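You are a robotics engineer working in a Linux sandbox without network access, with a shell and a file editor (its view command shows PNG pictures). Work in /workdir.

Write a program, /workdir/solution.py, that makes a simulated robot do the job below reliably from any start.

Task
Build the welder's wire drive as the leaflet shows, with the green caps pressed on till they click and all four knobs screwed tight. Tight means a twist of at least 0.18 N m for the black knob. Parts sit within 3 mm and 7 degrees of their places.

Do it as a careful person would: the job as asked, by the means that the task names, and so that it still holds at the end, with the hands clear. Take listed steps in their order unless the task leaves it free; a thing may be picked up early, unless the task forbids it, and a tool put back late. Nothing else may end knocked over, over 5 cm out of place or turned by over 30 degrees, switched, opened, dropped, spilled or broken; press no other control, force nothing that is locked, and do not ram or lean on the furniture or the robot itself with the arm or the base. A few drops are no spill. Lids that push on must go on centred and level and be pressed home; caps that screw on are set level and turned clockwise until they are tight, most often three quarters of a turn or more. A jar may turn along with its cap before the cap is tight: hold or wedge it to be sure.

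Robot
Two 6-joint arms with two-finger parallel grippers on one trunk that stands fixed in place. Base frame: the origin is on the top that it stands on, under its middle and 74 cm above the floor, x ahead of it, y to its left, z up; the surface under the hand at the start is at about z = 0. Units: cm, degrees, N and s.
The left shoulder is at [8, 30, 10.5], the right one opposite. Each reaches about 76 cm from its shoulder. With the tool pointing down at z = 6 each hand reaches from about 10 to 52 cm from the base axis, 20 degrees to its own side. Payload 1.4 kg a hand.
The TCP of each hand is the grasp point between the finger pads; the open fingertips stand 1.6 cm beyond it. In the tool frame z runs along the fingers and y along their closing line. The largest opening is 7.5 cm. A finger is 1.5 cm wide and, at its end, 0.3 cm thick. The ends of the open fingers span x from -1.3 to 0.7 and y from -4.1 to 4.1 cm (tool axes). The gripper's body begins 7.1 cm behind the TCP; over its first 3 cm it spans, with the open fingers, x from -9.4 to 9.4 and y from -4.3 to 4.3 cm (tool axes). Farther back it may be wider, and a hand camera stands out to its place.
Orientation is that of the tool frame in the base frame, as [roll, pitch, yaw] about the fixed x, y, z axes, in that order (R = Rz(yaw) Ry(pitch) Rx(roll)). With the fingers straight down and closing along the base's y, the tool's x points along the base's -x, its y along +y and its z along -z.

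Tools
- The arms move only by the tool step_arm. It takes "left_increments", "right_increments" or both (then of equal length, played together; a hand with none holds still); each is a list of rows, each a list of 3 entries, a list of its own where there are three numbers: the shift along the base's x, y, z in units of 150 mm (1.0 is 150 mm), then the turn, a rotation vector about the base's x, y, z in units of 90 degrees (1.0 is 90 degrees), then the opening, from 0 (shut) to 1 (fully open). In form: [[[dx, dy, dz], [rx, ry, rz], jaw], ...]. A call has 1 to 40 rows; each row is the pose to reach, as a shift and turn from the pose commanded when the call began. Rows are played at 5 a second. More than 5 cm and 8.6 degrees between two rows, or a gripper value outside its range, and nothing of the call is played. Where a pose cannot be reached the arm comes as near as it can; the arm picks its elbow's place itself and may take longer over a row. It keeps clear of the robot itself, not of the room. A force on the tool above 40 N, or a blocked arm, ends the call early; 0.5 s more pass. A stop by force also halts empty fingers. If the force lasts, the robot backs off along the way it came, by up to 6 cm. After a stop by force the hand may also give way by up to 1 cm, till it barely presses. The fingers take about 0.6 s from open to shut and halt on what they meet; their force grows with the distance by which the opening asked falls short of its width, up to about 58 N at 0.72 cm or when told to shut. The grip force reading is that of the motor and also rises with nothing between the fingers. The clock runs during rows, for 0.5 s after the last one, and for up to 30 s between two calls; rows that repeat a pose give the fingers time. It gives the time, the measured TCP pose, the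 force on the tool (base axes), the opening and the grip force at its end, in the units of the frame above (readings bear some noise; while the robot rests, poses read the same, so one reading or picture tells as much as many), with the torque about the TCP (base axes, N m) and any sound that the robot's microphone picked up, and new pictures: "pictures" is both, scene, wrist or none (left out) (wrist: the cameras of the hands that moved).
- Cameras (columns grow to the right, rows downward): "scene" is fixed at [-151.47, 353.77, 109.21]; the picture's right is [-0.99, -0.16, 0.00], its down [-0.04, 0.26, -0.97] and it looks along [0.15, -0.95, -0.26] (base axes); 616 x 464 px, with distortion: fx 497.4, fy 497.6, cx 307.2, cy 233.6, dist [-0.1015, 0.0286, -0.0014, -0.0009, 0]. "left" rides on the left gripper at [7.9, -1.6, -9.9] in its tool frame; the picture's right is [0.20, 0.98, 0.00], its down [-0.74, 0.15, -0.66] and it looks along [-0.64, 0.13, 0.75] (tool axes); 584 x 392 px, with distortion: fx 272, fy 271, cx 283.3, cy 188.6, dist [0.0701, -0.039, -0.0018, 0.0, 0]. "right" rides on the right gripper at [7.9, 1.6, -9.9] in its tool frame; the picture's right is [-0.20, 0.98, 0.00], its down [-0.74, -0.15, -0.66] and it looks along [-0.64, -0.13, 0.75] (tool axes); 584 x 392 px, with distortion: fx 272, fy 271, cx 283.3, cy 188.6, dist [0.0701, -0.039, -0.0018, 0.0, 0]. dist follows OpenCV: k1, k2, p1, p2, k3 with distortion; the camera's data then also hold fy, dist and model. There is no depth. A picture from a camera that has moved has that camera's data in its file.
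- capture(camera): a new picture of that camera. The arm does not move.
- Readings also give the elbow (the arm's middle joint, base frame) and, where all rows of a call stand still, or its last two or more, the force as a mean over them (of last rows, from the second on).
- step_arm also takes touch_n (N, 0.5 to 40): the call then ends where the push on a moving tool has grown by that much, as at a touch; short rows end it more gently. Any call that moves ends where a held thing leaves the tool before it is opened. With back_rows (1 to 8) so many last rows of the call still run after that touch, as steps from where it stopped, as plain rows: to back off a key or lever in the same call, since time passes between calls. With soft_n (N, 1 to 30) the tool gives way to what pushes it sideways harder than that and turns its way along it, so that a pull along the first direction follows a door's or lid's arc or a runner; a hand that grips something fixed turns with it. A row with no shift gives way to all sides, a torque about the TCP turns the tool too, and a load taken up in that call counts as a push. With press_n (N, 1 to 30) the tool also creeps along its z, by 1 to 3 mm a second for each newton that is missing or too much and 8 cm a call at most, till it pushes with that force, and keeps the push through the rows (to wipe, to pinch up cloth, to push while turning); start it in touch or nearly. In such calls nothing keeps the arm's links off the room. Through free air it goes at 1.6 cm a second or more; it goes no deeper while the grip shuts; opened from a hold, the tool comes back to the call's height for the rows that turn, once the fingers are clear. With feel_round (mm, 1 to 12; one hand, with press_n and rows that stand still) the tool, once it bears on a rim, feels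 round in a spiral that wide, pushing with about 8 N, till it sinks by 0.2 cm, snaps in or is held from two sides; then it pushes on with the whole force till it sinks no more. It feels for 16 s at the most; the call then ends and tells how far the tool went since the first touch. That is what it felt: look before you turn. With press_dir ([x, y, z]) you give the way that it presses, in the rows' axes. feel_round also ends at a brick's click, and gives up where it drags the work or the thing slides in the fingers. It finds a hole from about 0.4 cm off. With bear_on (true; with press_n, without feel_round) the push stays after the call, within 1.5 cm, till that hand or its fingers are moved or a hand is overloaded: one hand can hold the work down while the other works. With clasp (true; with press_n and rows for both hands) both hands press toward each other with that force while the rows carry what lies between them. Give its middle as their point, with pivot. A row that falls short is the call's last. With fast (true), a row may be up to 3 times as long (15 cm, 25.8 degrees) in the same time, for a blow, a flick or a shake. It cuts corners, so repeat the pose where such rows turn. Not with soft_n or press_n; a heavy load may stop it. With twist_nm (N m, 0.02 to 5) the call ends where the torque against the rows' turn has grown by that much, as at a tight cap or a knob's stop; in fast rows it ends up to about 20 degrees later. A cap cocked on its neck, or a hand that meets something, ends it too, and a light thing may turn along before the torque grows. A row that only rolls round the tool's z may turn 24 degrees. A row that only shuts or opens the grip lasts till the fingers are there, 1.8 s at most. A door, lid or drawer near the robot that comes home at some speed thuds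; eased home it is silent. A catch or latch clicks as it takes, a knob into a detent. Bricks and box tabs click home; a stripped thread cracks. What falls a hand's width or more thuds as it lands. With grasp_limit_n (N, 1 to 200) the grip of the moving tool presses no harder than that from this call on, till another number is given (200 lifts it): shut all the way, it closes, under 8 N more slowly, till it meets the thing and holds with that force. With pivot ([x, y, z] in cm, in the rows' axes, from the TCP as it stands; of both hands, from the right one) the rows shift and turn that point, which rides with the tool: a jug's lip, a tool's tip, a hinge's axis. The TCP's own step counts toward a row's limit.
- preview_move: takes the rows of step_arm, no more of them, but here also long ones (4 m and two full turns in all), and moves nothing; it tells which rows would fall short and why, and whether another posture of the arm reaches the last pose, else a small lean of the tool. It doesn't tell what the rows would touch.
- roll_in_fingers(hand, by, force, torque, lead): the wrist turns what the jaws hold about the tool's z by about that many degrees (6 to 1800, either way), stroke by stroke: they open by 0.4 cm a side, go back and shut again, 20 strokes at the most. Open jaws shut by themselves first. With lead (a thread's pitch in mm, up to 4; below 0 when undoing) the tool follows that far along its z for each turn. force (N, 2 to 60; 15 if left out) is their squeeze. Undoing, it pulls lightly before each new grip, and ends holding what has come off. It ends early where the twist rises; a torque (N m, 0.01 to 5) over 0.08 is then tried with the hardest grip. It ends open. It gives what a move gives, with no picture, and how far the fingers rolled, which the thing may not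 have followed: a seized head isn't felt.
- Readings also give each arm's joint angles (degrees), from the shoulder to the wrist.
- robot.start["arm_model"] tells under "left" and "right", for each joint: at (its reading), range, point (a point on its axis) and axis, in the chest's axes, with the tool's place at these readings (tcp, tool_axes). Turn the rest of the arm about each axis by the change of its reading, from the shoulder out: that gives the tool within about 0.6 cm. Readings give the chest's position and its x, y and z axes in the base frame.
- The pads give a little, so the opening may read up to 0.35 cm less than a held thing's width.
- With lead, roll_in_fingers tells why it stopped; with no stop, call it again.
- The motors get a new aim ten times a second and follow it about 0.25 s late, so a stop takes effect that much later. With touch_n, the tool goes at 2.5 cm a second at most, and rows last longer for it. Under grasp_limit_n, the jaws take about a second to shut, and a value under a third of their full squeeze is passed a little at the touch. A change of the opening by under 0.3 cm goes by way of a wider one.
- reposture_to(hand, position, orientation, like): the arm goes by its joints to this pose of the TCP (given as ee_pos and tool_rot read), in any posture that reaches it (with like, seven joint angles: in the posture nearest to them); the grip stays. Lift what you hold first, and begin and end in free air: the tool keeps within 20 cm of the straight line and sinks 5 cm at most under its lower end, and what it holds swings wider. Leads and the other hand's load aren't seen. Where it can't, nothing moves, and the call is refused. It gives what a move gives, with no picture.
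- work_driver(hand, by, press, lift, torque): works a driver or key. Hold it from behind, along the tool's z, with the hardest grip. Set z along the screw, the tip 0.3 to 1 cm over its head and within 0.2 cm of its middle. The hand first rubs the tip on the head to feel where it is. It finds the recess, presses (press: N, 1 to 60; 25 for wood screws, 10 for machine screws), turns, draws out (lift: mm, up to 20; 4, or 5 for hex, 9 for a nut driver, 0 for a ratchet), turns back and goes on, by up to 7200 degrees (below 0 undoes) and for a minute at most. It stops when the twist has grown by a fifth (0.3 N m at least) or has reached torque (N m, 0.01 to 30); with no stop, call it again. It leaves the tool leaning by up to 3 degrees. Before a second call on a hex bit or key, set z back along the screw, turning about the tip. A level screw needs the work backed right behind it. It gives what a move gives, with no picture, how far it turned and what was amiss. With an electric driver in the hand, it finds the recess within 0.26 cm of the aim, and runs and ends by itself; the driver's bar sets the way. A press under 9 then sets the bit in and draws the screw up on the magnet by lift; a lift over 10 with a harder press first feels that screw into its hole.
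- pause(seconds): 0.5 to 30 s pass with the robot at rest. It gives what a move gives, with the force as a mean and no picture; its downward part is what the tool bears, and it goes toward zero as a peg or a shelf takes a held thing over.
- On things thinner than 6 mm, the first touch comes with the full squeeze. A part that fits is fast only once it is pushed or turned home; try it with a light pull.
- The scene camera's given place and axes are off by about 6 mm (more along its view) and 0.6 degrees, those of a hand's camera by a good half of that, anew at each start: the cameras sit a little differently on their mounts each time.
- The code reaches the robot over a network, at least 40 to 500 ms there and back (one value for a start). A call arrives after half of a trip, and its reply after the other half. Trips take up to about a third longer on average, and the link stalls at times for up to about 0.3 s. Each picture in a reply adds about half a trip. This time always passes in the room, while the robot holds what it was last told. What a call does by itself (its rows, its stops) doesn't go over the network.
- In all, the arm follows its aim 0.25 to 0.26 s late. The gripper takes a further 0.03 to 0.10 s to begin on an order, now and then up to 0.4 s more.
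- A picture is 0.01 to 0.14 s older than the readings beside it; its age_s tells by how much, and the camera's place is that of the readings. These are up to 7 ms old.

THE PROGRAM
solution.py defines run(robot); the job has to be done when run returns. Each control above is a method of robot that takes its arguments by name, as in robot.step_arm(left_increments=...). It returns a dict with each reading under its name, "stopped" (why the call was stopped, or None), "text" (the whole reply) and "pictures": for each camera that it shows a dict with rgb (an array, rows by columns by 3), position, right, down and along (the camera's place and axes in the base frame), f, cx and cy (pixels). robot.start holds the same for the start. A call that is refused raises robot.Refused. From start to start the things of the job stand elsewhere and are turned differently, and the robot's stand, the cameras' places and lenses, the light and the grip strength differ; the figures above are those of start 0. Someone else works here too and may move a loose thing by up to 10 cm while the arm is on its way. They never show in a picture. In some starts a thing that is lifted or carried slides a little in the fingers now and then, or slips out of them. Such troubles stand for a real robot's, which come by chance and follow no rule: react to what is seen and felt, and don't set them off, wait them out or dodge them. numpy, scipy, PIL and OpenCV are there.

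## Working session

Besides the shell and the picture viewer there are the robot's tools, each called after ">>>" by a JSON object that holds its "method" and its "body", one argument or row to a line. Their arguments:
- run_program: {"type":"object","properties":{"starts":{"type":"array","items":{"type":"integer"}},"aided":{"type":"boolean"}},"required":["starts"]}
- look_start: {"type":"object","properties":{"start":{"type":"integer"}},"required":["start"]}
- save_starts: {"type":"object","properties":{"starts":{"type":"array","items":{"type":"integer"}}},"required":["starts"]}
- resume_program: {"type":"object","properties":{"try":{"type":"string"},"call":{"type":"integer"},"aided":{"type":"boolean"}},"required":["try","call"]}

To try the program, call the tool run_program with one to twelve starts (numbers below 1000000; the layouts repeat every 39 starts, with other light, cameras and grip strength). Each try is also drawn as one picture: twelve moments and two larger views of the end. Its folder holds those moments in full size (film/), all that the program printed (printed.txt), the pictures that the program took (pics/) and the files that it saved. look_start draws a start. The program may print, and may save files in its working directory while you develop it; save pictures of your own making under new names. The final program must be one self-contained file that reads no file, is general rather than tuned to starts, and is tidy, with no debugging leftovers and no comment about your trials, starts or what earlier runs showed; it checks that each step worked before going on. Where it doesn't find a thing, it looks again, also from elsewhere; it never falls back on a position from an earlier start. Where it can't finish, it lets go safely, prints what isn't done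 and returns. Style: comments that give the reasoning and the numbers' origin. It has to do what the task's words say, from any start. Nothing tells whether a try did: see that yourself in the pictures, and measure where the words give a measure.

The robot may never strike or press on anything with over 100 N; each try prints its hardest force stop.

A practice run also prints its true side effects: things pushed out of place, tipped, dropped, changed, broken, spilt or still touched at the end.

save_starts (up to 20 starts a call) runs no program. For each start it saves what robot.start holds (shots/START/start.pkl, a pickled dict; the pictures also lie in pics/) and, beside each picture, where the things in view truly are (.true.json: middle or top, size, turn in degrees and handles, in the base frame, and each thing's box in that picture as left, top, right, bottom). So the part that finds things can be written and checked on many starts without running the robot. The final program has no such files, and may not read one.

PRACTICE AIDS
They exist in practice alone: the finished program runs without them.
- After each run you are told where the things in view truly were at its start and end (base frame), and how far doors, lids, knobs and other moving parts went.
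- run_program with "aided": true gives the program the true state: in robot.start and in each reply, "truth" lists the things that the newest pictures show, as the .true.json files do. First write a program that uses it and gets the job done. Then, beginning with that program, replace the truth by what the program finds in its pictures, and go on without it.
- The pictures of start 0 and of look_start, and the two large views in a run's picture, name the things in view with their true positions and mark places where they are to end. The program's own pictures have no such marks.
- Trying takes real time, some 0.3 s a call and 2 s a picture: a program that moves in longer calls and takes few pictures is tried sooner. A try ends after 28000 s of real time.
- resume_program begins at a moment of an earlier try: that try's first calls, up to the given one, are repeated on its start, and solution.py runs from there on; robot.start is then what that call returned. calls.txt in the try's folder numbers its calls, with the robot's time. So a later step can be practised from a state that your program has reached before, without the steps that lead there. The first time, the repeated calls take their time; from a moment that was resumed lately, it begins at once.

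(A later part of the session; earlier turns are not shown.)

```bash
cd /workdir && wc -l src/*.py && cat src/a_geom.py src/b_shape.py src/c_models.py
```

```text
   157 src/a_geom.py
    88 src/b_shape.py
   155 src/c_models.py
   203 src/d_view.py
   203 src/e_arm.py
   142 src/f_find.py
   215 src/g_bench.py
    86 src/h_ways.py
   174 src/i_grasps.py
   126 src/j_job.py
    34 src/k_seats.py
   255 src/l_fitter.py
    86 src/m_run.py
    36 src/x_basic.py
    70 src/x_dev.py
     6 src/x_full.py
    16 src/x_probe.py
     7 src/x_run10.py
    18 src/x_run11.py
    59 src/x_run12.py
    39 src/x_run13.py
    51 src/x_run8.py
    17 src/x_run9.py
  2243 total
import contextlib
import copy
import functools
import itertools
import re

import cv2
import numpy as np
from scipy import ndimage
from scipy.optimize import least_squares
from scipy.spatial import ConvexHull
from scipy.spatial.distance import cdist
from scipy.spatial.transform import Rotation

# ----------------------------------------------------------------------------
# Rigid motions. Lengths are in cm, angles in degrees, poses are 4 x 4 arrays or stacks of them.
# ----------------------------------------------------------------------------
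X, Y, Z = np.eye(3)
DOWN = np.diag([-1.0, 1.0, -1.0])  # fingers down, the camera on the robot's side


def unit(v):
    v = np.asarray(v, float)
    return v / np.maximum(np.linalg.norm(v, axis=-1, keepdims=True), 1e-12)


def norm(v):
    return float(np.linalg.norm(v))


def rot(axis, degrees=1.0):
    return cv2.Rodrigues(np.radians(degrees) * np.asarray(axis, float))[0]


def rotvec(R):
    return Rotation.from_matrix(R[..., :3, :3]).as_rotvec(degrees=True)


def pose(R=None, p=(0, 0, 0)):
    T = np.eye(4)
    if R is not None:
        T[:3, :3] = R
    T[:3, 3] = p
    return T


inv = np.linalg.inv


def apply(T, points):
    points = np.asarray(points, float)
    return points @ np.swapaxes(T[..., :3, :3], -1, -2) + (T[..., :3, 3] if points.ndim == 1 else T[..., None, :3, 3])


def shifted(T, d):
    T = T.copy()
    T[..., :3, 3] += d
    return T


def turned(T, R, about):
    """T after the rotation R about the point `about`, both in T's parent frame."""
    return pose(R @ T[:3, :3], about + R @ (T[:3, 3] - about))


def angle(a, b):
    return float(np.degrees(np.arccos(np.clip(unit(a) @ unit(b), -1, 1))))


def swing(a, b):
    """The least rotation that takes direction a to direction b."""
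    axis = np.cross(a, b)
    if norm(axis) < 1e-9:
        axis = np.cross(a, X if abs(unit(a)[0]) < 0.9 else Y)
    return rot(unit(axis), angle(a, b))


def gap(A, B):
    """Distance and angle between two poses."""
    return norm(A[:3, 3] - B[:3, 3]), norm(rotvec(A[:3, :3] @ B[:3, :3].T))


def blend(A, B, s):
    turn = rotvec(B[:3, :3] @ A[:3, :3].T)
    return pose(rot(turn, s) @ A[:3, :3], A[:3, 3] + s * (B[:3, 3] - A[:3, 3]))


def heading(v):
    return np.degrees(np.arctan2(v[..., 1], v[..., 0]))


def wrap(a, period=360.0):
    return (a + period / 2) % period - period / 2


def grid(*axes):
    return np.stack(np.meshgrid(*axes, indexing="ij"), -1).astype(float)


class Kinematics:
    """One arm: a turntable, three parallel pitch joints, a side swing and a roll."""

    USED = [0, 1, 3, 4, 5, 6]  # the third of the seven listed joints is a dummy

    def __init__(self, model, chest):
        self.at = np.array(model["at"])[self.USED]
        self.range = np.array(model["range"])[self.USED]
        self.points = apply(chest, np.array(model["point"])[self.USED])
        self.axes = unit(np.array(model["axis"])[self.USED] @ chest[:3, :3].T)
        self.tool = chest @ pose(Rotation.from_matrix(np.array(model["tool_axes"]).T).as_matrix(), model["tcp"])
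        self.twists = np.zeros((6, 4, 4))
        self.twists[:, :3, :3] = np.cross(np.eye(3), self.axes[:, None])
        self.twists[:, :3, 3] = np.cross(self.points, self.axes)
        self.base = self.points[0] * [1, 1, 0]
        self.out = np.cross(self.axes[1], Z)
        # The swing and roll axes cross in the wrist point. The fingers stand beside the roll axis.
        wrist = self.points[5] + self.axes[5] * ((self.points[4] - self.points[5]) @ self.axes[5])
        self.wrist = apply(inv(self.tool), wrist)
        # The links as complex numbers in the arm's upright plane.
        flat = [complex((p - self.base) @ self.out, p[2]) for p in (*self.points[1:4], wrist)]
        self.shoulder, self.links = flat[0], np.diff(flat)
        z = self.tool[:3, 2]
        self.slope, self.hinge = (np.arctan2(v[2], v @ self.out) for v in (z, self.axes[4]))
        self.side = np.degrees(np.arcsin(z @ self.axes[1]))
        self.senses = np.sign([self.axes[0, 2], -1, -1, -1, np.cross(self.axes[4], z) @ self.axes[1], self.axes[5] @ z])

    def frames(self, q):
        """The motion of each link from the model's posture to the joint angles q."""
        change = np.radians(np.moveaxis(q - self.at, -1, 0))[..., None, None]
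        steps = (np.eye(4) + np.sin(a) * twist + (1 - np.cos(a)) * (twist @ twist) for a, twist in zip(change, self.twists))
        return list(itertools.accumulate(steps, np.matmul))

    def forward(self, q):
        return self.frames(q)[-1] @ self.tool

    def inverse(self, T):
        """Joint angles for the tool pose T, limits unchecked. Too far a pose gets an elbow out of range."""
        z = T[..., :3, 2]
        wrist = apply(T, self.wrist) - self.base
        out = unit(wrist * [1, 1, 0])
        pitch = np.arctan2(z[..., 2], np.sum(z * out, -1)) - self.slope
        upper, fore, last = self.links
        aim = np.sum(wrist * out, -1) + 1j * wrist[..., 2] - last * np.exp(1j * pitch) - self.shoulder
        bend = (abs(upper) ** 2 + abs(aim) ** 2 - abs(fore) ** 2) / (2 * abs(upper) * abs(aim))
        elbow = abs(upper) * np.exp(1j * (np.angle(aim) + np.arccos(np.clip(bend, -1, 1))))
        lifts = np.degrees([0 * pitch, np.angle(elbow / upper), np.angle((aim - elbow) / fore), pitch])
        side = np.degrees(np.arcsin(np.clip(np.cross(out, z)[..., 2], -1, 1)))
        hinge = out * np.cos(self.hinge + pitch)[..., None] + Z * np.sin(self.hinge + pitch)[..., None]
        roll = heading(self.axes[4] @ self.tool[:3, :3]) - heading(np.sum(hinge[..., None] * T[..., :3, :3], -2))
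        changes = np.stack([heading(out) - heading(self.out), *np.diff(lifts, axis=0), side - self.side, roll], -1)
        q = self.at + wrap(changes) * self.senses
        q[..., 2] = np.where(abs(bend) > 0.995, 270, q[..., 2])
        return q

    def margin(self, q):
        """Degrees left to the nearest joint limit."""
        return np.minimum(q - self.range[:, 0], self.range[:, 1] - q).min(-1)


# ----------------------------------------------------------------------------
# Shapes: unions of convex solids. One model serves for seeing and for keeping clear.
# ----------------------------------------------------------------------------
def box(xs, ys, zs):
    return np.array(list(itertools.product(xs, ys, zs)), float)


def circle(radius, z, count=24):
    """A closed level outline round the z axis; the radius may vary from corner to corner."""
    turn = np.linspace(0, 2 * np.pi, count + 1)
    radius = np.resize(radius, count + 1)
    return np.stack([radius * np.cos(turn), radius * np.sin(turn), np.full(count + 1, z)], 1)


def lathed(profile, at=(0, 0, 0), axis=Z):
    """The corners of a round solid, from (radius, height) pairs."""
    count = 24 if max(radius for radius, _ in profile) > 0.6 else 14
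    rings = np.vstack([circle(radius, z, count)[:-1] for radius, z in profile])
    return apply(pose(swing(Z, axis), at), rings)


def rod(radius, start, end, at=(0, 0, 0), axis=Z):
    return lathed([(radius, start), (radius, end)], at, axis)


class Shape:
    """Convex solids, and lines drawn on their faces, with points sampled along all edges."""

    def __init__(self, solids, lines=(), step=0.2):
        self.solids = solids
        edges, planes = [], []
        for corners in solids:
            hull = ConvexHull(corners)
            normals = hull.equations[:, :3]
            planes.append(np.unique(hull.equations.round(4), axis=0))
            for face, opposite in np.argwhere(hull.neighbors > np.arange(len(normals))[:, None]):
                one, other = normals[face], normals[hull.neighbors[face, opposite]]
                if one @ other < 0.9999:
                    edges.append((*corners[np.delete(hull.simplices[face], opposite)], one, other))
        edges += [(a, b, normal, normal) for line, normal in lines for a, b in zip(line, line[1:])]
        self.planes = np.vstack(planes)
        self.firsts = np.cumsum([0] + [len(p) for p in planes[:-1]])
        start, end, one, other = np.array(edges).transpose(1, 0, 2)
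        length = np.linalg.norm(end - start, axis=1)
        counts = np.maximum(np.round(length / step), 1).astype(int)
        edge = np.repeat(np.arange(len(edges)), counts)
        along = np.concatenate([(np.arange(n) + 0.5) / n for n in counts])
        points = start[edge] + along[:, None] * (end - start)[edge]
        # An edge does not show where it is buried, or where another solid carries a face on flush.
        out, across = unit(one + other)[edge], unit(one - other)[edge]
        buried, covered, left, right = (self.distance(points + 0.02 * way) < -0.005
                                        for way in (0, out, across, -across))
        shown = ~buried & (covered | ~(left | right))
        self.points, edge = points[shown], edge[shown]
        self.strokes = ((end - start) / counts[:, None])[edge]
        self.sides = np.stack([one[edge], other[edge]])
        # The facets of a round solid meet at under 30 degrees and show only in its outline.
        bend = np.sum(one * other, axis=1)[edge]
        self.sharp = (bend < 0.86) | (bend > 0.9999)
        self.corners = np.vstack(solids)
        self.middle = (self.corners.min(0) + self.corners.max(0)) / 2
        self.radius = np.linalg.norm(self.corners - self.middle, axis=1).max()

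    def distance(self, points):
        """How far outside the points are at least; below 0 inside."""
        heights = points @ self.planes[:, :3].T + self.planes[:, 3]
        return np.maximum.reduceat(heights, self.firsts, axis=1).min(1)

    def hides(self, points, eye, grown=-0.03):
        """Whether the line from each point to the eye passes through the shape."""
        way = unit(points - eye)
        near = np.linalg.norm(np.cross(way, self.middle - eye), axis=1) < self.radius + 2 * abs(grown)
        start = points[near] @ self.planes[:, :3].T + self.planes[:, 3] - grown
        drop = start - (self.planes @ [*eye, 1] - grown) + 1e-12
        cut = start / drop
        enters = np.maximum.reduceat(np.where(drop > 0, cut, 0), self.firsts, axis=1)
        leaves = np.minimum.reduceat(np.where(drop < 0, cut, 1), self.firsts, axis=1)
        near[near] = (np.maximum(enters, 0) < np.minimum(leaves, 1)).any(1)
        return near

    def edges_from(self, eye):
        """The sample points that show as edges from there, with their strokes."""
        facing = np.sum(self.sides * (eye - self.points), axis=2) > 0
        chosen = np.flatnonzero((facing[0] != facing[1]) | (self.sharp & facing[0]))
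        chosen = chosen[~self.hides(self.points[chosen], eye)]
        return self.points[chosen], self.strokes[chosen]


# ----------------------------------------------------------------------------
# The gripper, measured from its outline in the hand cameras. The left one mirrors the right.
# ----------------------------------------------------------------------------
BLADE = np.vstack([box((-0.43, 0.63), (0, 0.26), [1.4]), box((-1.53, 0.62), (0, 0.48), [0.24]),
                   box((-2.46, 0.6), (0, 0.71), [-1.15])])
HEEL = np.vstack([BLADE[-4:], (-6.34, 0.35, -4.74), (-4.6, 2.2, -5.5), (-5.1, 1, -6.5)])
FINGERS = {
    1: [BLADE, np.vstack([HEEL, (0.61, 2.51, -5.5), (0.62, 0.43, -6.23), box((-5.1, 0.62), [2.49], [-6.23])]),
        box((-8, -2.8), (0, 2.5), (-7.8, -6.8))],
    -1: [BLADE, np.vstack([HEEL, (0.58, 2.33, -5), (0.36, 0.43, -6.93), box((-5.1, 0.36), [2.52], [-6.93])]),
         box((-1.79, 0.64), (-3.53, 1), (-7.3, -6.46))]}
RAIL = box((-8, 0.23), (-3.61, 3.61), (-9.7, -7.22))


@functools.lru_cache(maxsize=None)
def gripper(width, mirror):
    """The fingers at an opening, with their rail. Black on black, they show only in outline."""
    solids = [(solid + width / 2 * Y) * [1, side, 1] for side in FINGERS for solid in FINGERS[side]]
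    shape = Shape([solid * [1, mirror, 1] for solid in solids + [RAIL]], step=0.3)
    shape.sharp[:] = False
    return shape


@functools.lru_cache(maxsize=None)
def hand_balls(width, mirror=0):
    """The whole hand as balls (x, y, z, radius): fine ones on the blades, coarse ones behind."""
    finger = []
    for z in 1.35, 1.0, 0.55, 0, -0.7, -1.6, -2.8, -4.2, -5.8:
        radius = np.interp(z, (-5.5, -1.15, 1.4), (1.25, 0.36, 0.15))
        back = np.interp(z, (-4.74, -1.15, 1.4), (-6.34, -2.46, -0.55))
        finger += [(x, width / 2 + radius, z, radius) for x in np.linspace(back + 1.4 * radius, 0.65 - radius, 4)]
    rail = [(x, y, -8.3, 1.6) for x in (-7.9, -5.6, -3.2, -0.9) for y in (-2.9, 0, 2.9)]
    motor = [(-4.4, 0, z, 3.1) for z in (-12, -16)]
    camera = [(7.9, 1.6 * mirror, -10.3, 1.9), (5, mirror, -12, 1.6), (1.5, 0, -12.5, 1.6)]
    return np.vstack([finger, np.array(finger) * [1, -1, 1, 1], rail, motor, camera])


# ----------------------------------------------------------------------------
# The drive's body, measured in pictures. Its frame: the middle of the plate's top, x to the back.
# ----------------------------------------------------------------------------
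PLATE_HEIGHT = 6.2
DRIVE_POST, PIVOT_POST, PINION_POST = np.array([(-2.44, 3.6, 0), (3.96, 8.21, 0), (-4.96, 0, 0)])
TENSIONER_FRAME, OUTER_FRAME, MIDDLE_FRAME = np.array([(4.68, 3.6, 0), (-0.54, 8, 0), (-0.54, 0, 0)])
ARM_HEADING = -123.0
SHOULDER, POST_TOP, PINION_POST_TOP = 2.55, 3.64, 2.21
THREAD_START, THREAD_END = 3.08, 2.36  # a knob slips down to the first height and is tight at the second


def ledge(half_length, inner, height):
    """A bar along x at y = inner, whose top slopes inward as a lead-in."""
    return np.vstack([box((-half_length, half_length), [inner], (0, height - 0.16)),
                      box((-half_length, half_length), [inner + 0.27], (0, height))])


def frame(at, half_x, half_y, height):
    bars = [ledge(half_x, half_y - 0.27, height), ledge(half_y, half_x - 0.27, height)]
    return [apply(pose(rot(Z, 90 * n), at), bars[n % 2]) for n in range(4)]


def body_solids():
    side = frame(OUTER_FRAME, 0.95, 1.35, 0.72) + frame(TENSIONER_FRAME, 1.67, 1.16, 0.46)
    for post in DRIVE_POST, PIVOT_POST:
        side += [rod(0.485, 0, SHOULDER, post), rod(0.37, SHOULDER, POST_TOP, post)]
    for turn in 0, 180:
        stop = pose(rot(Z, ARM_HEADING), PIVOT_POST) @ pose(rot(Z, turn), 2.2 * X)
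        side.append(apply(stop, ledge(0.4, 0.9, 0.52)))
    middle = [box((-7.96, 7.94), (-10.45, 10.45), (-0.81, -0.1)), rod(0.485, 0, PINION_POST_TOP, PINION_POST)]
    return middle + frame(MIDDLE_FRAME, 0.95, 1.05, 0.72) + side + [solid * [1, -1, 1] for solid in side]


BODY = Shape(body_solids(), step=0.4)
HOUSING = Shape([box((-6.4, 6.4), (-7.8, 7.8), (-PLATE_HEIGHT, -0.8)), rod(2.22, 6, 11.3, -3.47 * Z, X)], step=2)
BULK = Shape(BODY.solids[:1] + HOUSING.solids, step=2)


# ----------------------------------------------------------------------------
# The parts, measured likewise. Each stands upright on the origin, as it will sit on the body.
# ----------------------------------------------------------------------------
def bore(radius, top):
    return [(circle(radius, top), Z), (circle(radius, 0), -Z)]


def toothed(count, radius):
    root = radius - 0.31
    tooth = np.vstack([box([root - 0.04], (-0.18, 0.18), (0, 1.2)), box([radius], (-0.1, 0.1), (0, 1.2))])
    return [rod(root, 0, 1.2)] + [tooth @ rot(Z, 360 * n / count) for n in range(count)]


def nose(start, end, axis):
    return lathed([(0.29, start), (0.29, end - 0.4), (0.1, end)], 1.86 * Z, axis)


SHAPES = {
    "gear": Shape(toothed(24, 2.54), bore(0.54, 1.2)),
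    "pinion": Shape(toothed(20, 2.12) + [rod(1.09, 1.2, 2.38)], bore(0.55, 2.38)),
    "arm": Shape([rod(1.1, 0, 2.5), np.vstack([box([0.5], (-0.8, 0.8), (0, 1.2)), rod(0.8, 0, 1.2, 5.5 * X)]),
                  lathed([(0.4, 1.2), (0.4, 3.23), (0.31, 3.35)], 5.5 * X)], bore(0.56, 2.5)),
    "tensioner": Shape([box((-1.29, 1.29), (-0.78, 0.78), (0, 2)), rod(0.22, -2.5, -1.29, 0.7 * Z, X),
                        rod(0.48, 1.29, 2.4, 1.31 * Z, X), rod(0.72, 2.4, 3.15, 1.31 * Z, X)]),
    "yellow": Shape([box((-0.97, 0.97), (-0.57, 0.57), (0, 2.66)), rod(0.3, -1.5, -0.97, 1.86 * Z, X), nose(0.97, 2.45, X)]),
    "orange": Shape([box((-0.67, 0.67), (-0.57, 0.57), (0, 2.66)), nose(0.67, 1.48, X), nose(0.67, 1.48, -X)]),
    "steel": Shape([rod(1.85, 0, 0.46), rod(1.55, 0.1, 1.1), rod(1.85, 0.74, 1.2)], bore(0.56, 1.2)),
    "roller": Shape([rod(1.5, 0, 1.2)], bore(0.455, 1.2)),
    "cap": Shape([lathed([(0.785, 0), (0.785, 1.27), (0.4, 1.38)])], bore(0.4, 0)[1:]),
    "knob": Shape([rod(0.89, 0, 0.5), np.vstack([circle(radius, z, 28)[:-1] for radius, z in (
        (1.15, 0.5), ((1.43, 1.34, 1.3, 1.34), 0.68), ((1.43, 1.34, 1.3, 1.34), 1.55), (1.15, 1.8))])],
        bore(0.39, 1.8) + bore(0.55, 1.8))}

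ROUND = ("gear", "pinion", "steel", "roller", "cap", "knob")
# The sides that can face up when a part lies loose; the first is as it is built in.
UPS = {"gear": [Z], "steel": [Z], "roller": [Z], "pinion": [Z, -Z], "cap": [Z, Y, -Z], "knob": [Z, Y, -Z],
       "orange": [Z, Y, -Z], "yellow": [Z, Y, -Y, -Z], "tensioner": [Z, Y, -Y, -Z], "arm": [Z, Y, -Y, -Z]}
# Where fingers may pinch: (point between them, closing line, width, that point's x on the pad and depth from the tip, cost).
# The heights keep the tips off the floor and above the frames. Pinches along x serve to right a lying part.
PINCHES = {
    **{kind: [(z * Z, Y, width, (0, 0.35), cost) for z, cost in ((0.65, 0), (0.9, 0.4))]
       for kind, width in (("gear", 4.9), ("steel", 3.7), ("roller", 3.0))},
    "pinion": [(0.65 * Z, Y, 4.1, (0, 0.35), 0.1), (1.9 * Z, Y, 2.2, (0, 0.4), 0)],
    "cap": [(0.75 * Z, Y, 1.6, (0, 0.4), 0), (0.9 * Z, Y, 1.6, (0, 0.3), 0.4), (0.5 * Z, Y, 1.6, (0, 0.3), 0.8)],
    "knob": [(1.1 * Z, Y, 2.8, (0, 0.6), 0), (1.1 * Z, Y, 2.8, (0, 0.35), 0.3)],
    "arm": [(1.9 * Z, rot(Z, turn) @ Y, 2.2, (0, 0.45), 0.3) for turn in (-60, -30, 30, 60, 90)] + [(1.5 * Z, Y, 2.2, (0, 0.7), 0)],
    **{kind: [(z * Z, Y, width, (0, 0.6), 0), (end, X, length, (-0.35, 0.42), 1.5), (end, X, length, (0.3, 0.28), 2.5)]
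       for kind, z, width, end, length in (("tensioner", 1.5, 1.6, (0.33, 0, 0.85), 5.7), ("yellow", 1.9, 1.2, (0.48, 0, 1.86), 4.0),
                                           ("orange", 1.9, 1.2, (0, 0, 1.86), 3.0))}}


@functools.lru_cache(maxsize=None)
def rests(kind):
    """The part's poses at rest on the plane z = 0: on that face of its hull which brings its mass lowest."""
    shape = SHAPES[kind]
    mass = np.average([(s.min(0) + s.max(0)) / 2 for s in shape.solids], 0, [ConvexHull(s).volume for s in shape.solids])
    faces, poses = ConvexHull(shape.corners).equations, []
    for up in UPS[kind]:
        face = max(faces[faces[:, :3] @ up < -0.97], key=lambda face: face @ [*mass, 1])
        R = swing(up if kind in ROUND else -face[:3], Z)
        poses.append(pose(R, -R @ shape.middle * [1, 1, 0] - (shape.corners @ R[2]).min() * Z))
    return np.array(poses)


def spins(step, span=360):
    return np.array([pose(rot(Z, turn)) for turn in np.arange(0, span, step)])


def likenesses(kind):
    """The turns about its upright axis that leave a part as it was."""
    return spins(15 if kind in ROUND else 180 if kind == "orange" else 360)


def nearest(kind, goal, T):
    """Of all poses in which such a part is at the goal, that nearest to T."""
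    if kind in ROUND:
        return pose(swing(T[:3, 2], goal[:3, 2]) @ T[:3, :3], goal[:3, 3])
    return min(goal @ likenesses(kind), key=lambda like: gap(like, T)[1])
```

```bash
cd /workdir && cat src/d_view.py src/e_arm.py
```

```text
# ----------------------------------------------------------------------------
# Pictures, and fitting a shape's edges to them.
# ----------------------------------------------------------------------------
def moved(T, change, about):
    """T after a small move: a turn (last three numbers) about a point, then a shift."""
    return shifted(turned(T, rot(change[3:]), about), change[:3])


def spread_of(shift, turn, arm=(0, 0, 0)):
    """Columns of one-sigma moves: shifts, and turns about a point that lies `arm` behind the thing."""
    spread = np.eye(6)
    spread[:3, 3:] = np.radians(np.cross(np.eye(3), arm).T)
    return spread * np.r_[np.broadcast_to(shift, 3), np.broadcast_to(turn, 3)]


# Colours as log(red / green) and log(blue / green), measured in pictures. Shade hardly changes these ratios.
COLOURS = np.array([(-0.2, -0.1), (0.25, -0.42), (-0.03, 0.03), (-0.79, -0.52), (-0.34, 0.55), (1.1, -0.15),
                    (0.15, -1.0), (0.56, -0.73), (0.17, -0.73)], np.float32)
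MAT, WOOD, GREY, GREEN, BLUE, RED, YELLOW, ORANGE, BRASS, HIDDEN = range(10)


def disc(radius):
    return cv2.getStructuringElement(cv2.MORPH_ELLIPSE, (2 * int(radius) + 1,) * 2)


def grown(mask, radius):
    return cv2.dilate(mask.astype(np.uint8), disc(radius)) > 0


def opened(mask, radius):
    """The mask without all that is thinner than a disc."""
    return grown(~grown(~mask, radius), radius)


def painted(size, polygons):
    """A mask of that width and height with the hulls of these sets of pixels filled."""
    mask = np.zeros(tuple(size)[::-1], np.uint8)
    for pixels in polygons:
        cv2.fillConvexPoly(mask, cv2.convexHull(np.round(pixels * 16).astype(np.int32)), 1, shift=4)
    return mask > 0


def patches(mask):
    """The number of each cell's connected patch, and that patch's area."""
    _, numbers, stats, _ = cv2.connectedComponentsWithStats(mask.astype(np.uint8), connectivity=4)
    return numbers, stats[numbers, cv2.CC_STAT_AREA] * mask


class Match:
    """A fitted pose, its information matrix, and how much of the edge length was found."""

    def __init__(self, T, information=None, support=0.0, length=0.0):
        self.T, self.information, self.support, self.length = T, information, support, length


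class View:
    """A picture with the pose of its camera."""

    def __init__(self, picture, camera):
        self.camera = camera
        self.focal = np.array([picture["f"], picture["fy"]])
        self.centre = np.array([picture["cx"], picture["cy"]])
        self.lens = picture["dist"]
        self.rgb = cv2.GaussianBlur(np.asarray(picture["rgb"], np.float32), (0, 0), 0.6)
        self.size = np.array(self.rgb.shape[1::-1])
        self.slopes = [cv2.Scharr(self.rgb, -1, *order, scale=1 / 32) for order in ((1, 0), (0, 1))]
        self.grain = float(np.median(np.linalg.norm(self.slopes[0][::4, ::4], axis=2)))

    @property
    def eye(self):
        return self.camera[:3, 3]

    def seen_from(self, camera):
        view = copy.copy(self)
        view.camera = camera
        return view

    def ratios(self):
        logs = np.log(self.rgb + 4)  # the offset keeps the grain of black things from looking like colour
        return logs[..., ::2] - logs[..., 1:2]

    def colours(self, hidden):
        """The nearest colour of each pixel, or HIDDEN where that mask is set."""
        nearest = np.argmax(self.ratios @ COLOURS.T - np.sum(COLOURS ** 2, 1) / 2, 2)
        return np.where(hidden, HIDDEN, nearest).astype(np.uint8)

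    def silhouette(self, shape, T):
        return painted(self.size, [self.project(apply(T, solid)) for solid in shape.solids])

    def sample(self, image, points, outside):
        pixels = np.round(self.project(points)).astype(int)
        inside = np.clip(pixels, 0, self.size - 1)
        return np.where((inside == pixels).all(-1), image[inside[..., 1], inside[..., 0]], outside)

    def scale(self, point):
        """Pixels to a cm at that point."""
        return self.focal[0] / max((point - self.eye) @ self.camera[:3, 2], 1.0)

    def at_height(self, pixel, z):
        ray = self.rays(pixel)
        return self.eye + ray * (z - self.eye[2]) / min(ray[2], -0.01)

    def distort(self, flat):
        k1, k2, p1, p2, k3 = self.lens
        x, y = flat[..., 0], flat[..., 1]
        r2 = np.minimum(x * x + y * y, 2.0)  # beyond the picture's corners the series folds back
        scale = 1 + r2 * (k1 + r2 * (k2 + r2 * k3))
        return np.stack([x * scale + 2 * p1 * x * y + p2 * (r2 + 2 * x * x),
                         y * scale + 2 * p2 * x * y + p1 * (r2 + 2 * y * y)], -1)

    def project(self, points):
        local = (points - self.eye) @ self.camera[:3, :3]
        flat = np.clip(local[..., :2] / np.maximum(local[..., 2:], 1e-3), -5, 5)
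        return self.distort(flat) * self.focal + self.centre

    def rays(self, pixels):
        flat = seen = (np.asarray(pixels, float) - self.centre) / self.focal
        for _ in range(4):
            flat = flat + seen - self.distort(flat)
        return unit(np.concatenate([flat, np.ones_like(flat[..., :1])], -1)) @ self.camera[:3, :3].T

    def shows(self, points, blockers=(), border=3):
        """Which points lie in the picture and behind none of the (shape, pose, margin) blockers."""
        pixels = self.project(points)
        shown = ((pixels > border) & (pixels < self.size - 1 - border)).all(1)
        for shape, T, margin in blockers:
            back = inv(T)
            shown[shown] = ~shape.hides(apply(back, points[shown]), apply(back, self.eye), margin)
        return shown

    def outline(self, shape, T, blockers):
        """The visible edge samples: their points, pixels, normals and lengths in pixels."""
        points, strokes = shape.edges_from(apply(inv(T), self.eye))
        points, strokes = apply(T, points), strokes @ T[:3, :3].T
        shown = self.shows(points, blockers)
        pixels = self.project(points[shown])
        along = self.project(points[shown] + strokes[shown]) - pixels
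        return points[shown], pixels, unit(along)[:, ::-1] * [1, -1], np.linalg.norm(along, axis=1)

    def crossings(self, pixels, normals, reach):
        """Offsets and strengths (0 to 1) of the clearest edges that cross each search line."""
        offsets = np.arange(-reach - 0.5, reach + 0.6, 0.5)
        grid = (pixels[:, None] + normals[:, None] * offsets[:, None]).astype(np.float32)
        dx, dy = (cv2.remap(slope, grid, None, cv2.INTER_CUBIC) for slope in self.slopes)
        nx, ny = normals.T.astype(np.float32)[:, :, None, None]
        across = np.linalg.norm(dx * nx + dy * ny, axis=2)
        along = np.linalg.norm(dx * ny - dy * nx, axis=2)[:, 1:-1]
        before, here, after = across[:, :-2], across[:, 1:-1], across[:, 2:]
        # An edge counts by how far it stands out of the grain and of the shading at that brightness.
        bright = cv2.remap(self.rgb, grid, None, cv2.INTER_LINEAR).mean(2)[:, 1:-1]
        clear = np.maximum(here - along - self.grain, 0) * ((here > before) & (here >= after))
        strength = clear / (clear + 1.5 + self.grain + 0.05 * bright)
        exact = offsets[1:-1] + 0.25 * (after - before) / np.maximum(2 * here - before - after, 1e-6)
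        best = np.argsort(-strength, axis=1)[:, :min(2 + int(reach / 3), 7)]
        return np.take_along_axis(exact, best, 1), np.take_along_axis(strength, best, 1)

    def fit(self, shape, T, spread, blockers=()):
        """Lay a shape's edges on the picture's, from the guess T with the doubts `spread`.

        The first round searches the whole range of doubt from many random starts; later rounds
        only polish. Each sample is drawn softly to the edges near it, so gaps and clutter do no harm.
        """
        about = apply(T, shape.middle)
        count = spread.shape[1]
        state = np.zeros(count)
        for first in (True, False, False):
            change = spread @ state
            points, pixels, normals, lengths = self.outline(shape, moved(T, change, about), blockers)
            if len(points) < 8:
                return Match(T)
            push = np.stack([np.sum((self.project(points + 0.01 * axis) - pixels) * normals, 1) * 100
                             for axis in (X, Y, Z)], 1)
            effect = np.hstack([push, np.radians(np.cross(points - about - change[:3], push))])
            lever = effect @ spread
            reach = np.clip(2.5 * np.median(np.linalg.norm(lever, axis=1)) + 2, 3, 30) if first else 3
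            offsets, strengths = self.crossings(pixels, normals, reach)
            weights = lengths / 5  # errors along an edge are alike over about five pixels

            def pull(steps, blur):
                misses = (offsets - (steps @ lever.T)[..., None]).astype(np.float32)
                return strengths * np.exp(-np.minimum(0.5 * (misses / np.float32(blur)) ** 2, 30))

            def merit(steps, blur):
                return np.log(0.15 + pull(steps, blur).max(2)) @ weights - 0.5 * np.sum((state + steps) ** 2, 1)

            steps, blur = np.zeros((1, count)), max(reach / 7, 1.0)
            if reach > 3:
                steps = np.vstack([steps, np.random.default_rng(0).normal(size=(int(30 * reach), count))])
                steps = steps[np.argsort(-merit(steps, blur))[:int(reach)]]
            for blur in np.geomspace(blur, 0.7, 9 if first else 4):
                shares = pull(steps, blur)
                shares *= (weights / (0.15 + shares.sum(2)))[..., None] / blur ** 2
                stiffness = (lever.T * shares.sum(2)[:, None]) @ lever + np.eye(count)
                force = np.sum(shares * offsets, 2) @ lever - state
                steps = np.linalg.solve(stiffness, force[..., None])[..., 0]
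            best = np.argmax(merit(steps, 0.8))
            state = state + steps[best]
        found = pull(steps[best][None], 1.0)[0].max(1)
        return Match(moved(T, spread @ state, about), (effect.T * shares[best].sum(1)) @ effect,
                     float(found @ lengths / lengths.sum()), float(lengths.sum()))


# ----------------------------------------------------------------------------
# An arm. Poses are given as they truly are; the calibration turns them into motor readings.
# ----------------------------------------------------------------------------
class Trouble(Exception):
    """A step did not work; the caller looks again and tries anew."""


class Calibration:
    """How the true arm differs from its readings, learnt from pictures of the drive's body."""

    # One sigma of: six joint offsets, four sags in degrees per N m, the hand's shift and turn, and the stand's.
    # The stand is loose sideways because the first sight of the body, errors and all, fixes the map's frame.
    SPREAD = np.r_[[2.5] * 6, 0.1, 0.1, 0.6, 0.6, [0.15] * 3, [0.4] * 3, 2.5, 2.5, 0.25, 0.7, 0.7, 4]

    def __init__(self, model):
        self.model = model
        self.sightings = []
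        self.adopt(np.zeros(len(self.SPREAD)))

    def adopt(self, state):
        self.state, errors = state, state * self.SPREAD
        self.offsets, self.sag = errors[:6], np.pad(errors[6:10], 1)
        self.hand = moved(np.eye(4), errors[10:16], np.zeros(3))
        self.stand = moved(np.eye(4), errors[16:], self.model.base)

    def load(self, q):
        """Roughly the torque of the arm's weight on each joint in N m: four masses of 0.7 to 1.4 kg."""
        model, frames = self.model, self.model.frames(q)
        masses = ((1, 1.4, model.points[1:3].mean(0)), (2, 1.0, model.points[2:4].mean(0)),
                  (3, 0.85, model.points[4]), (5, 0.7, apply(model.tool, (-4, 0, -10))))
        torques = []
        for joint, frame in enumerate(frames):
            pivot = apply(frame, model.points[joint])
            lever = sum(mass * (apply(frames[link], at) - pivot) for link, mass, at in masses if link >= joint)
            torques.append(0.0981 * np.sum(np.cross(Z, lever) * (frame[..., :3, :3] @ model.axes[joint]), -1))
        return np.stack(torques, -1)

    def forward(self, q):
        return self.stand @ self.model.forward(q + self.offsets + self.sag * self.load(q)) @ self.hand

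    def inverse(self, T, rough=False):
        q = self.model.inverse(inv(self.stand) @ T @ inv(self.hand)) - self.offsets
        return q if rough else q - self.sag * self.load(q)

    def learn(self, q, T, about, information):
        """Add that the tool was truly at T, as judged from a thing at `about`, and fit all sightings anew."""
        play = spread_of(0.06, 0.15, about - T[:3, 3])  # the joints' play, which no model can take up
        doubt = inv(information + 1e-6 * np.eye(6)) + play @ play.T
        self.sightings.append((q, T, about, inv(np.linalg.cholesky(doubt))))
        joints, poses, points, weights = map(np.array, zip(*self.sightings))

        def misfit(state):
            self.adopt(state)
            errors = self.forward(joints) @ inv(poses)
            misses = np.hstack([apply(errors, points[:, None])[:, 0] - points, rotvec(errors)])
            return np.r_[(weights @ misses[..., None]).ravel(), state]

        self.adopt(least_squares(misfit, self.state, method="lm", ftol=1e-3).x)


class Arm:
    def __init__(self, link, name):
        self.link, self.name = link, name
        self.mirror = 1 if name == "right" else -1
        start = link.reply
        chest = pose(np.array(start["chest axes"]).T, start["chest position"])
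        self.model = Kinematics(start["arm_model"][name], chest)
        self.calibration = Calibration(self.model)
        self.aim, self.opening = self.joints, self.width
        self.held = self.hold = None  # a part in the fingers, and the tool's pose in that part's frame
        picture = start["pictures"][name]
        axes = Rotation.from_matrix(np.array([picture[key] for key in ("right", "down", "along")]).T).as_matrix()
        self.mount = inv(self.read_pose) @ pose(axes, picture["position"])
        self.mounts = []
        self.view = self.find_mount(picture)

    def reading(self, key):
        return self.link.reply[f"{self.name}_{key}"]

    @property
    def read_pose(self):
        return pose(Rotation.from_euler("xyz", self.reading("tool_rot"), degrees=True).as_matrix(), self.reading("ee_pos"))

    @property
    def joints(self):
        return self.model.inverse(self.read_pose)

    @property
    def tool(self):
        return self.calibration.forward(self.joints)

    @property
    def width(self):
        return self.reading("width")

    @property
    def base(self):
        return apply(self.calibration.stand, self.model.base)

    def fingers(self, view, margin=0.08):
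        """The gripper as it blocks this view."""
        return gripper(round(self.width, 1), self.mirror), view.camera @ inv(self.mount), margin

    def find_mount(self, picture):
        """Find where the camera truly sits on the hand from the fingers' outline in its picture."""
        view, shape = View(picture, self.mount), gripper(round(self.width, 2), self.mirror)
        match = view.fit(shape, np.eye(4), spread_of(0.3, 0.2, shape.middle - view.eye))
        self.mounts.append((match.support, inv(match.T) @ self.mount))
        self.mount = max(self.mounts, key=lambda found: found[0])[1]
        return view.seen_from(self.tool @ self.mount)

    def picture(self):
        return self.link.robot.capture(camera=self.name)["pictures"][self.name]

    def look(self):
        self.view = View(self.picture(), self.tool @ self.mount)
        return self.view

    def balls(self, q, width, as_read=False):
        """The centres and radii of balls that make up the arm: one for its foot, five for the upper arm, then the rest."""
        frames = self.model.frames(q if as_read else q + self.calibration.offsets)
        stand, tool = (np.eye(4), self.model.forward(q)) if as_read else (self.calibration.stand, self.calibration.forward(q))
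        joints = np.stack([apply(stand @ frames[n], self.model.points[n]) for n in range(5)], -2)
        along, hand = np.r_[0, np.arange(1, 3, 0.2), 3, 3.5, 4], hand_balls(width, self.mirror)
        links = np.maximum(1 - abs(along[:, None] - np.arange(5)), 0) @ joints
        radii = np.interp(along, (0, 1, 1.2, 2.8, 3), (5.3, 4.8, 3.4, 3.2, 4.0))
        return np.concatenate([links, apply(tool, hand[:, :3])], -2), np.r_[radii, hand[:, 3]]

    def play(self, postures, opening=None, touching=False, **options):
        """Play postures as rows, one each. Tells whether all were played as they were given."""
        self.opening = self.opening if opening is None else opening
        jaw = float(np.clip(self.opening / 7.5, 0, 1))
        for first in range(0, len(postures), 40):
            batch, start = np.array(postures[first:first + 40]), self.model.forward(self.aim)
            rows = [[((T[:3, 3] - start[:3, 3]) / 15).tolist(), (rotvec(T[:3, :3] @ start[:3, :3].T) / 90).tolist(), jaw]
                    for T in self.model.forward(batch)]
            reply = self.link.call("step_arm", **{f"{self.name}_increments": rows}, **options)
            if reply["stopped"] or "out of reach" in reply["text"]:
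                self.aim = self.joints
                return False
            # Rows count from the commanded pose, which no reading gives. Friction keeps a free joint within
            # about 0.45 degrees of its command, so any larger difference is an error in the belief about it.
            self.aim = batch[-1] if touching else self.joints + np.clip(batch[-1] - self.joints, -0.45, 0.45)
        return True

    def follow(self, corners, opening=None):
        """Go through these postures on straight lines in joint space, within the limits of a row."""
        postures, start = [], self.aim
        for end in corners:
            poses = self.model.forward(np.linspace(start, end, 9))
            count = int(8 * max(max(np.divide(gap(A, B), (4.0, 7.5))) for A, B in zip(poses, poses[1:]))) + 1
            postures += list(np.linspace(start, end, count + 1)[1:])
            start = end
        return self.play(postures + postures[-1:] * max(5 - len(postures), 1), opening)

    def slide(self, T, step=1.0, opening=None, **options):
        """Go to T on a straight line, so many cm a row."""
        start = self.calibration.forward(self.aim)
        count = int(max(np.divide(gap(start, T), (step, 6.0)))) + 1
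        poses = np.array([blend(start, T, n / count) for n in range(1, count + 1)])
        return self.play(self.calibration.inverse(poses), opening, **options)

    def shift(self, by, step=0.4, **options):
        """Move the command by so much, into whatever may be in the way."""
        return self.slide(shifted(self.calibration.forward(self.aim), by), step, touching=True, **options)

    def feel(self, force):
        """Push down and feel round for a way in. Tells whether the tool sank; if not, its command is left far down."""
        self.play([self.aim] * 3, press_n=force, press_dir=[0, 0, -1], feel_round=5)
        return "it sank" in self.link.reply["text"]

    def reach(self, T, tolerance=0.1, tries=4):
        """Go to T, and work off what friction leaves of the way."""
        whole = self.slide(T)
        for _ in range(tries):
            if not whole or gap(self.tool, T)[0] < tolerance:
                break
            whole = self.play([self.aim + self.calibration.inverse(T) - self.joints])
        return whole

    def raised(self, q, height):
        """The posture with the tool lifted from the shoulder, which no limit of the wrist can hinder."""
        return q - np.degrees(height / norm(self.model.forward(q)[:2, 3] - self.model.base[:2])) * np.eye(6)[1]

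    def grip(self, opening, **options):
        return self.play([self.aim], opening, **options)


class Link:
    """The robot, its newest readings, and the number of clicks that it has heard."""

    def __init__(self, robot):
        self.robot, self.reply, self.clicks = robot, robot.start, 0

    def call(self, control, **arguments):
        try:
            self.reply = getattr(self.robot, control)(**arguments)
        except self.robot.Refused as refusal:
            raise Trouble(f"{control} was refused: {refusal}") from refusal
        self.clicks += bool(re.search("heard:.*(snap|click)", self.reply["text"]))
        return self.reply
```

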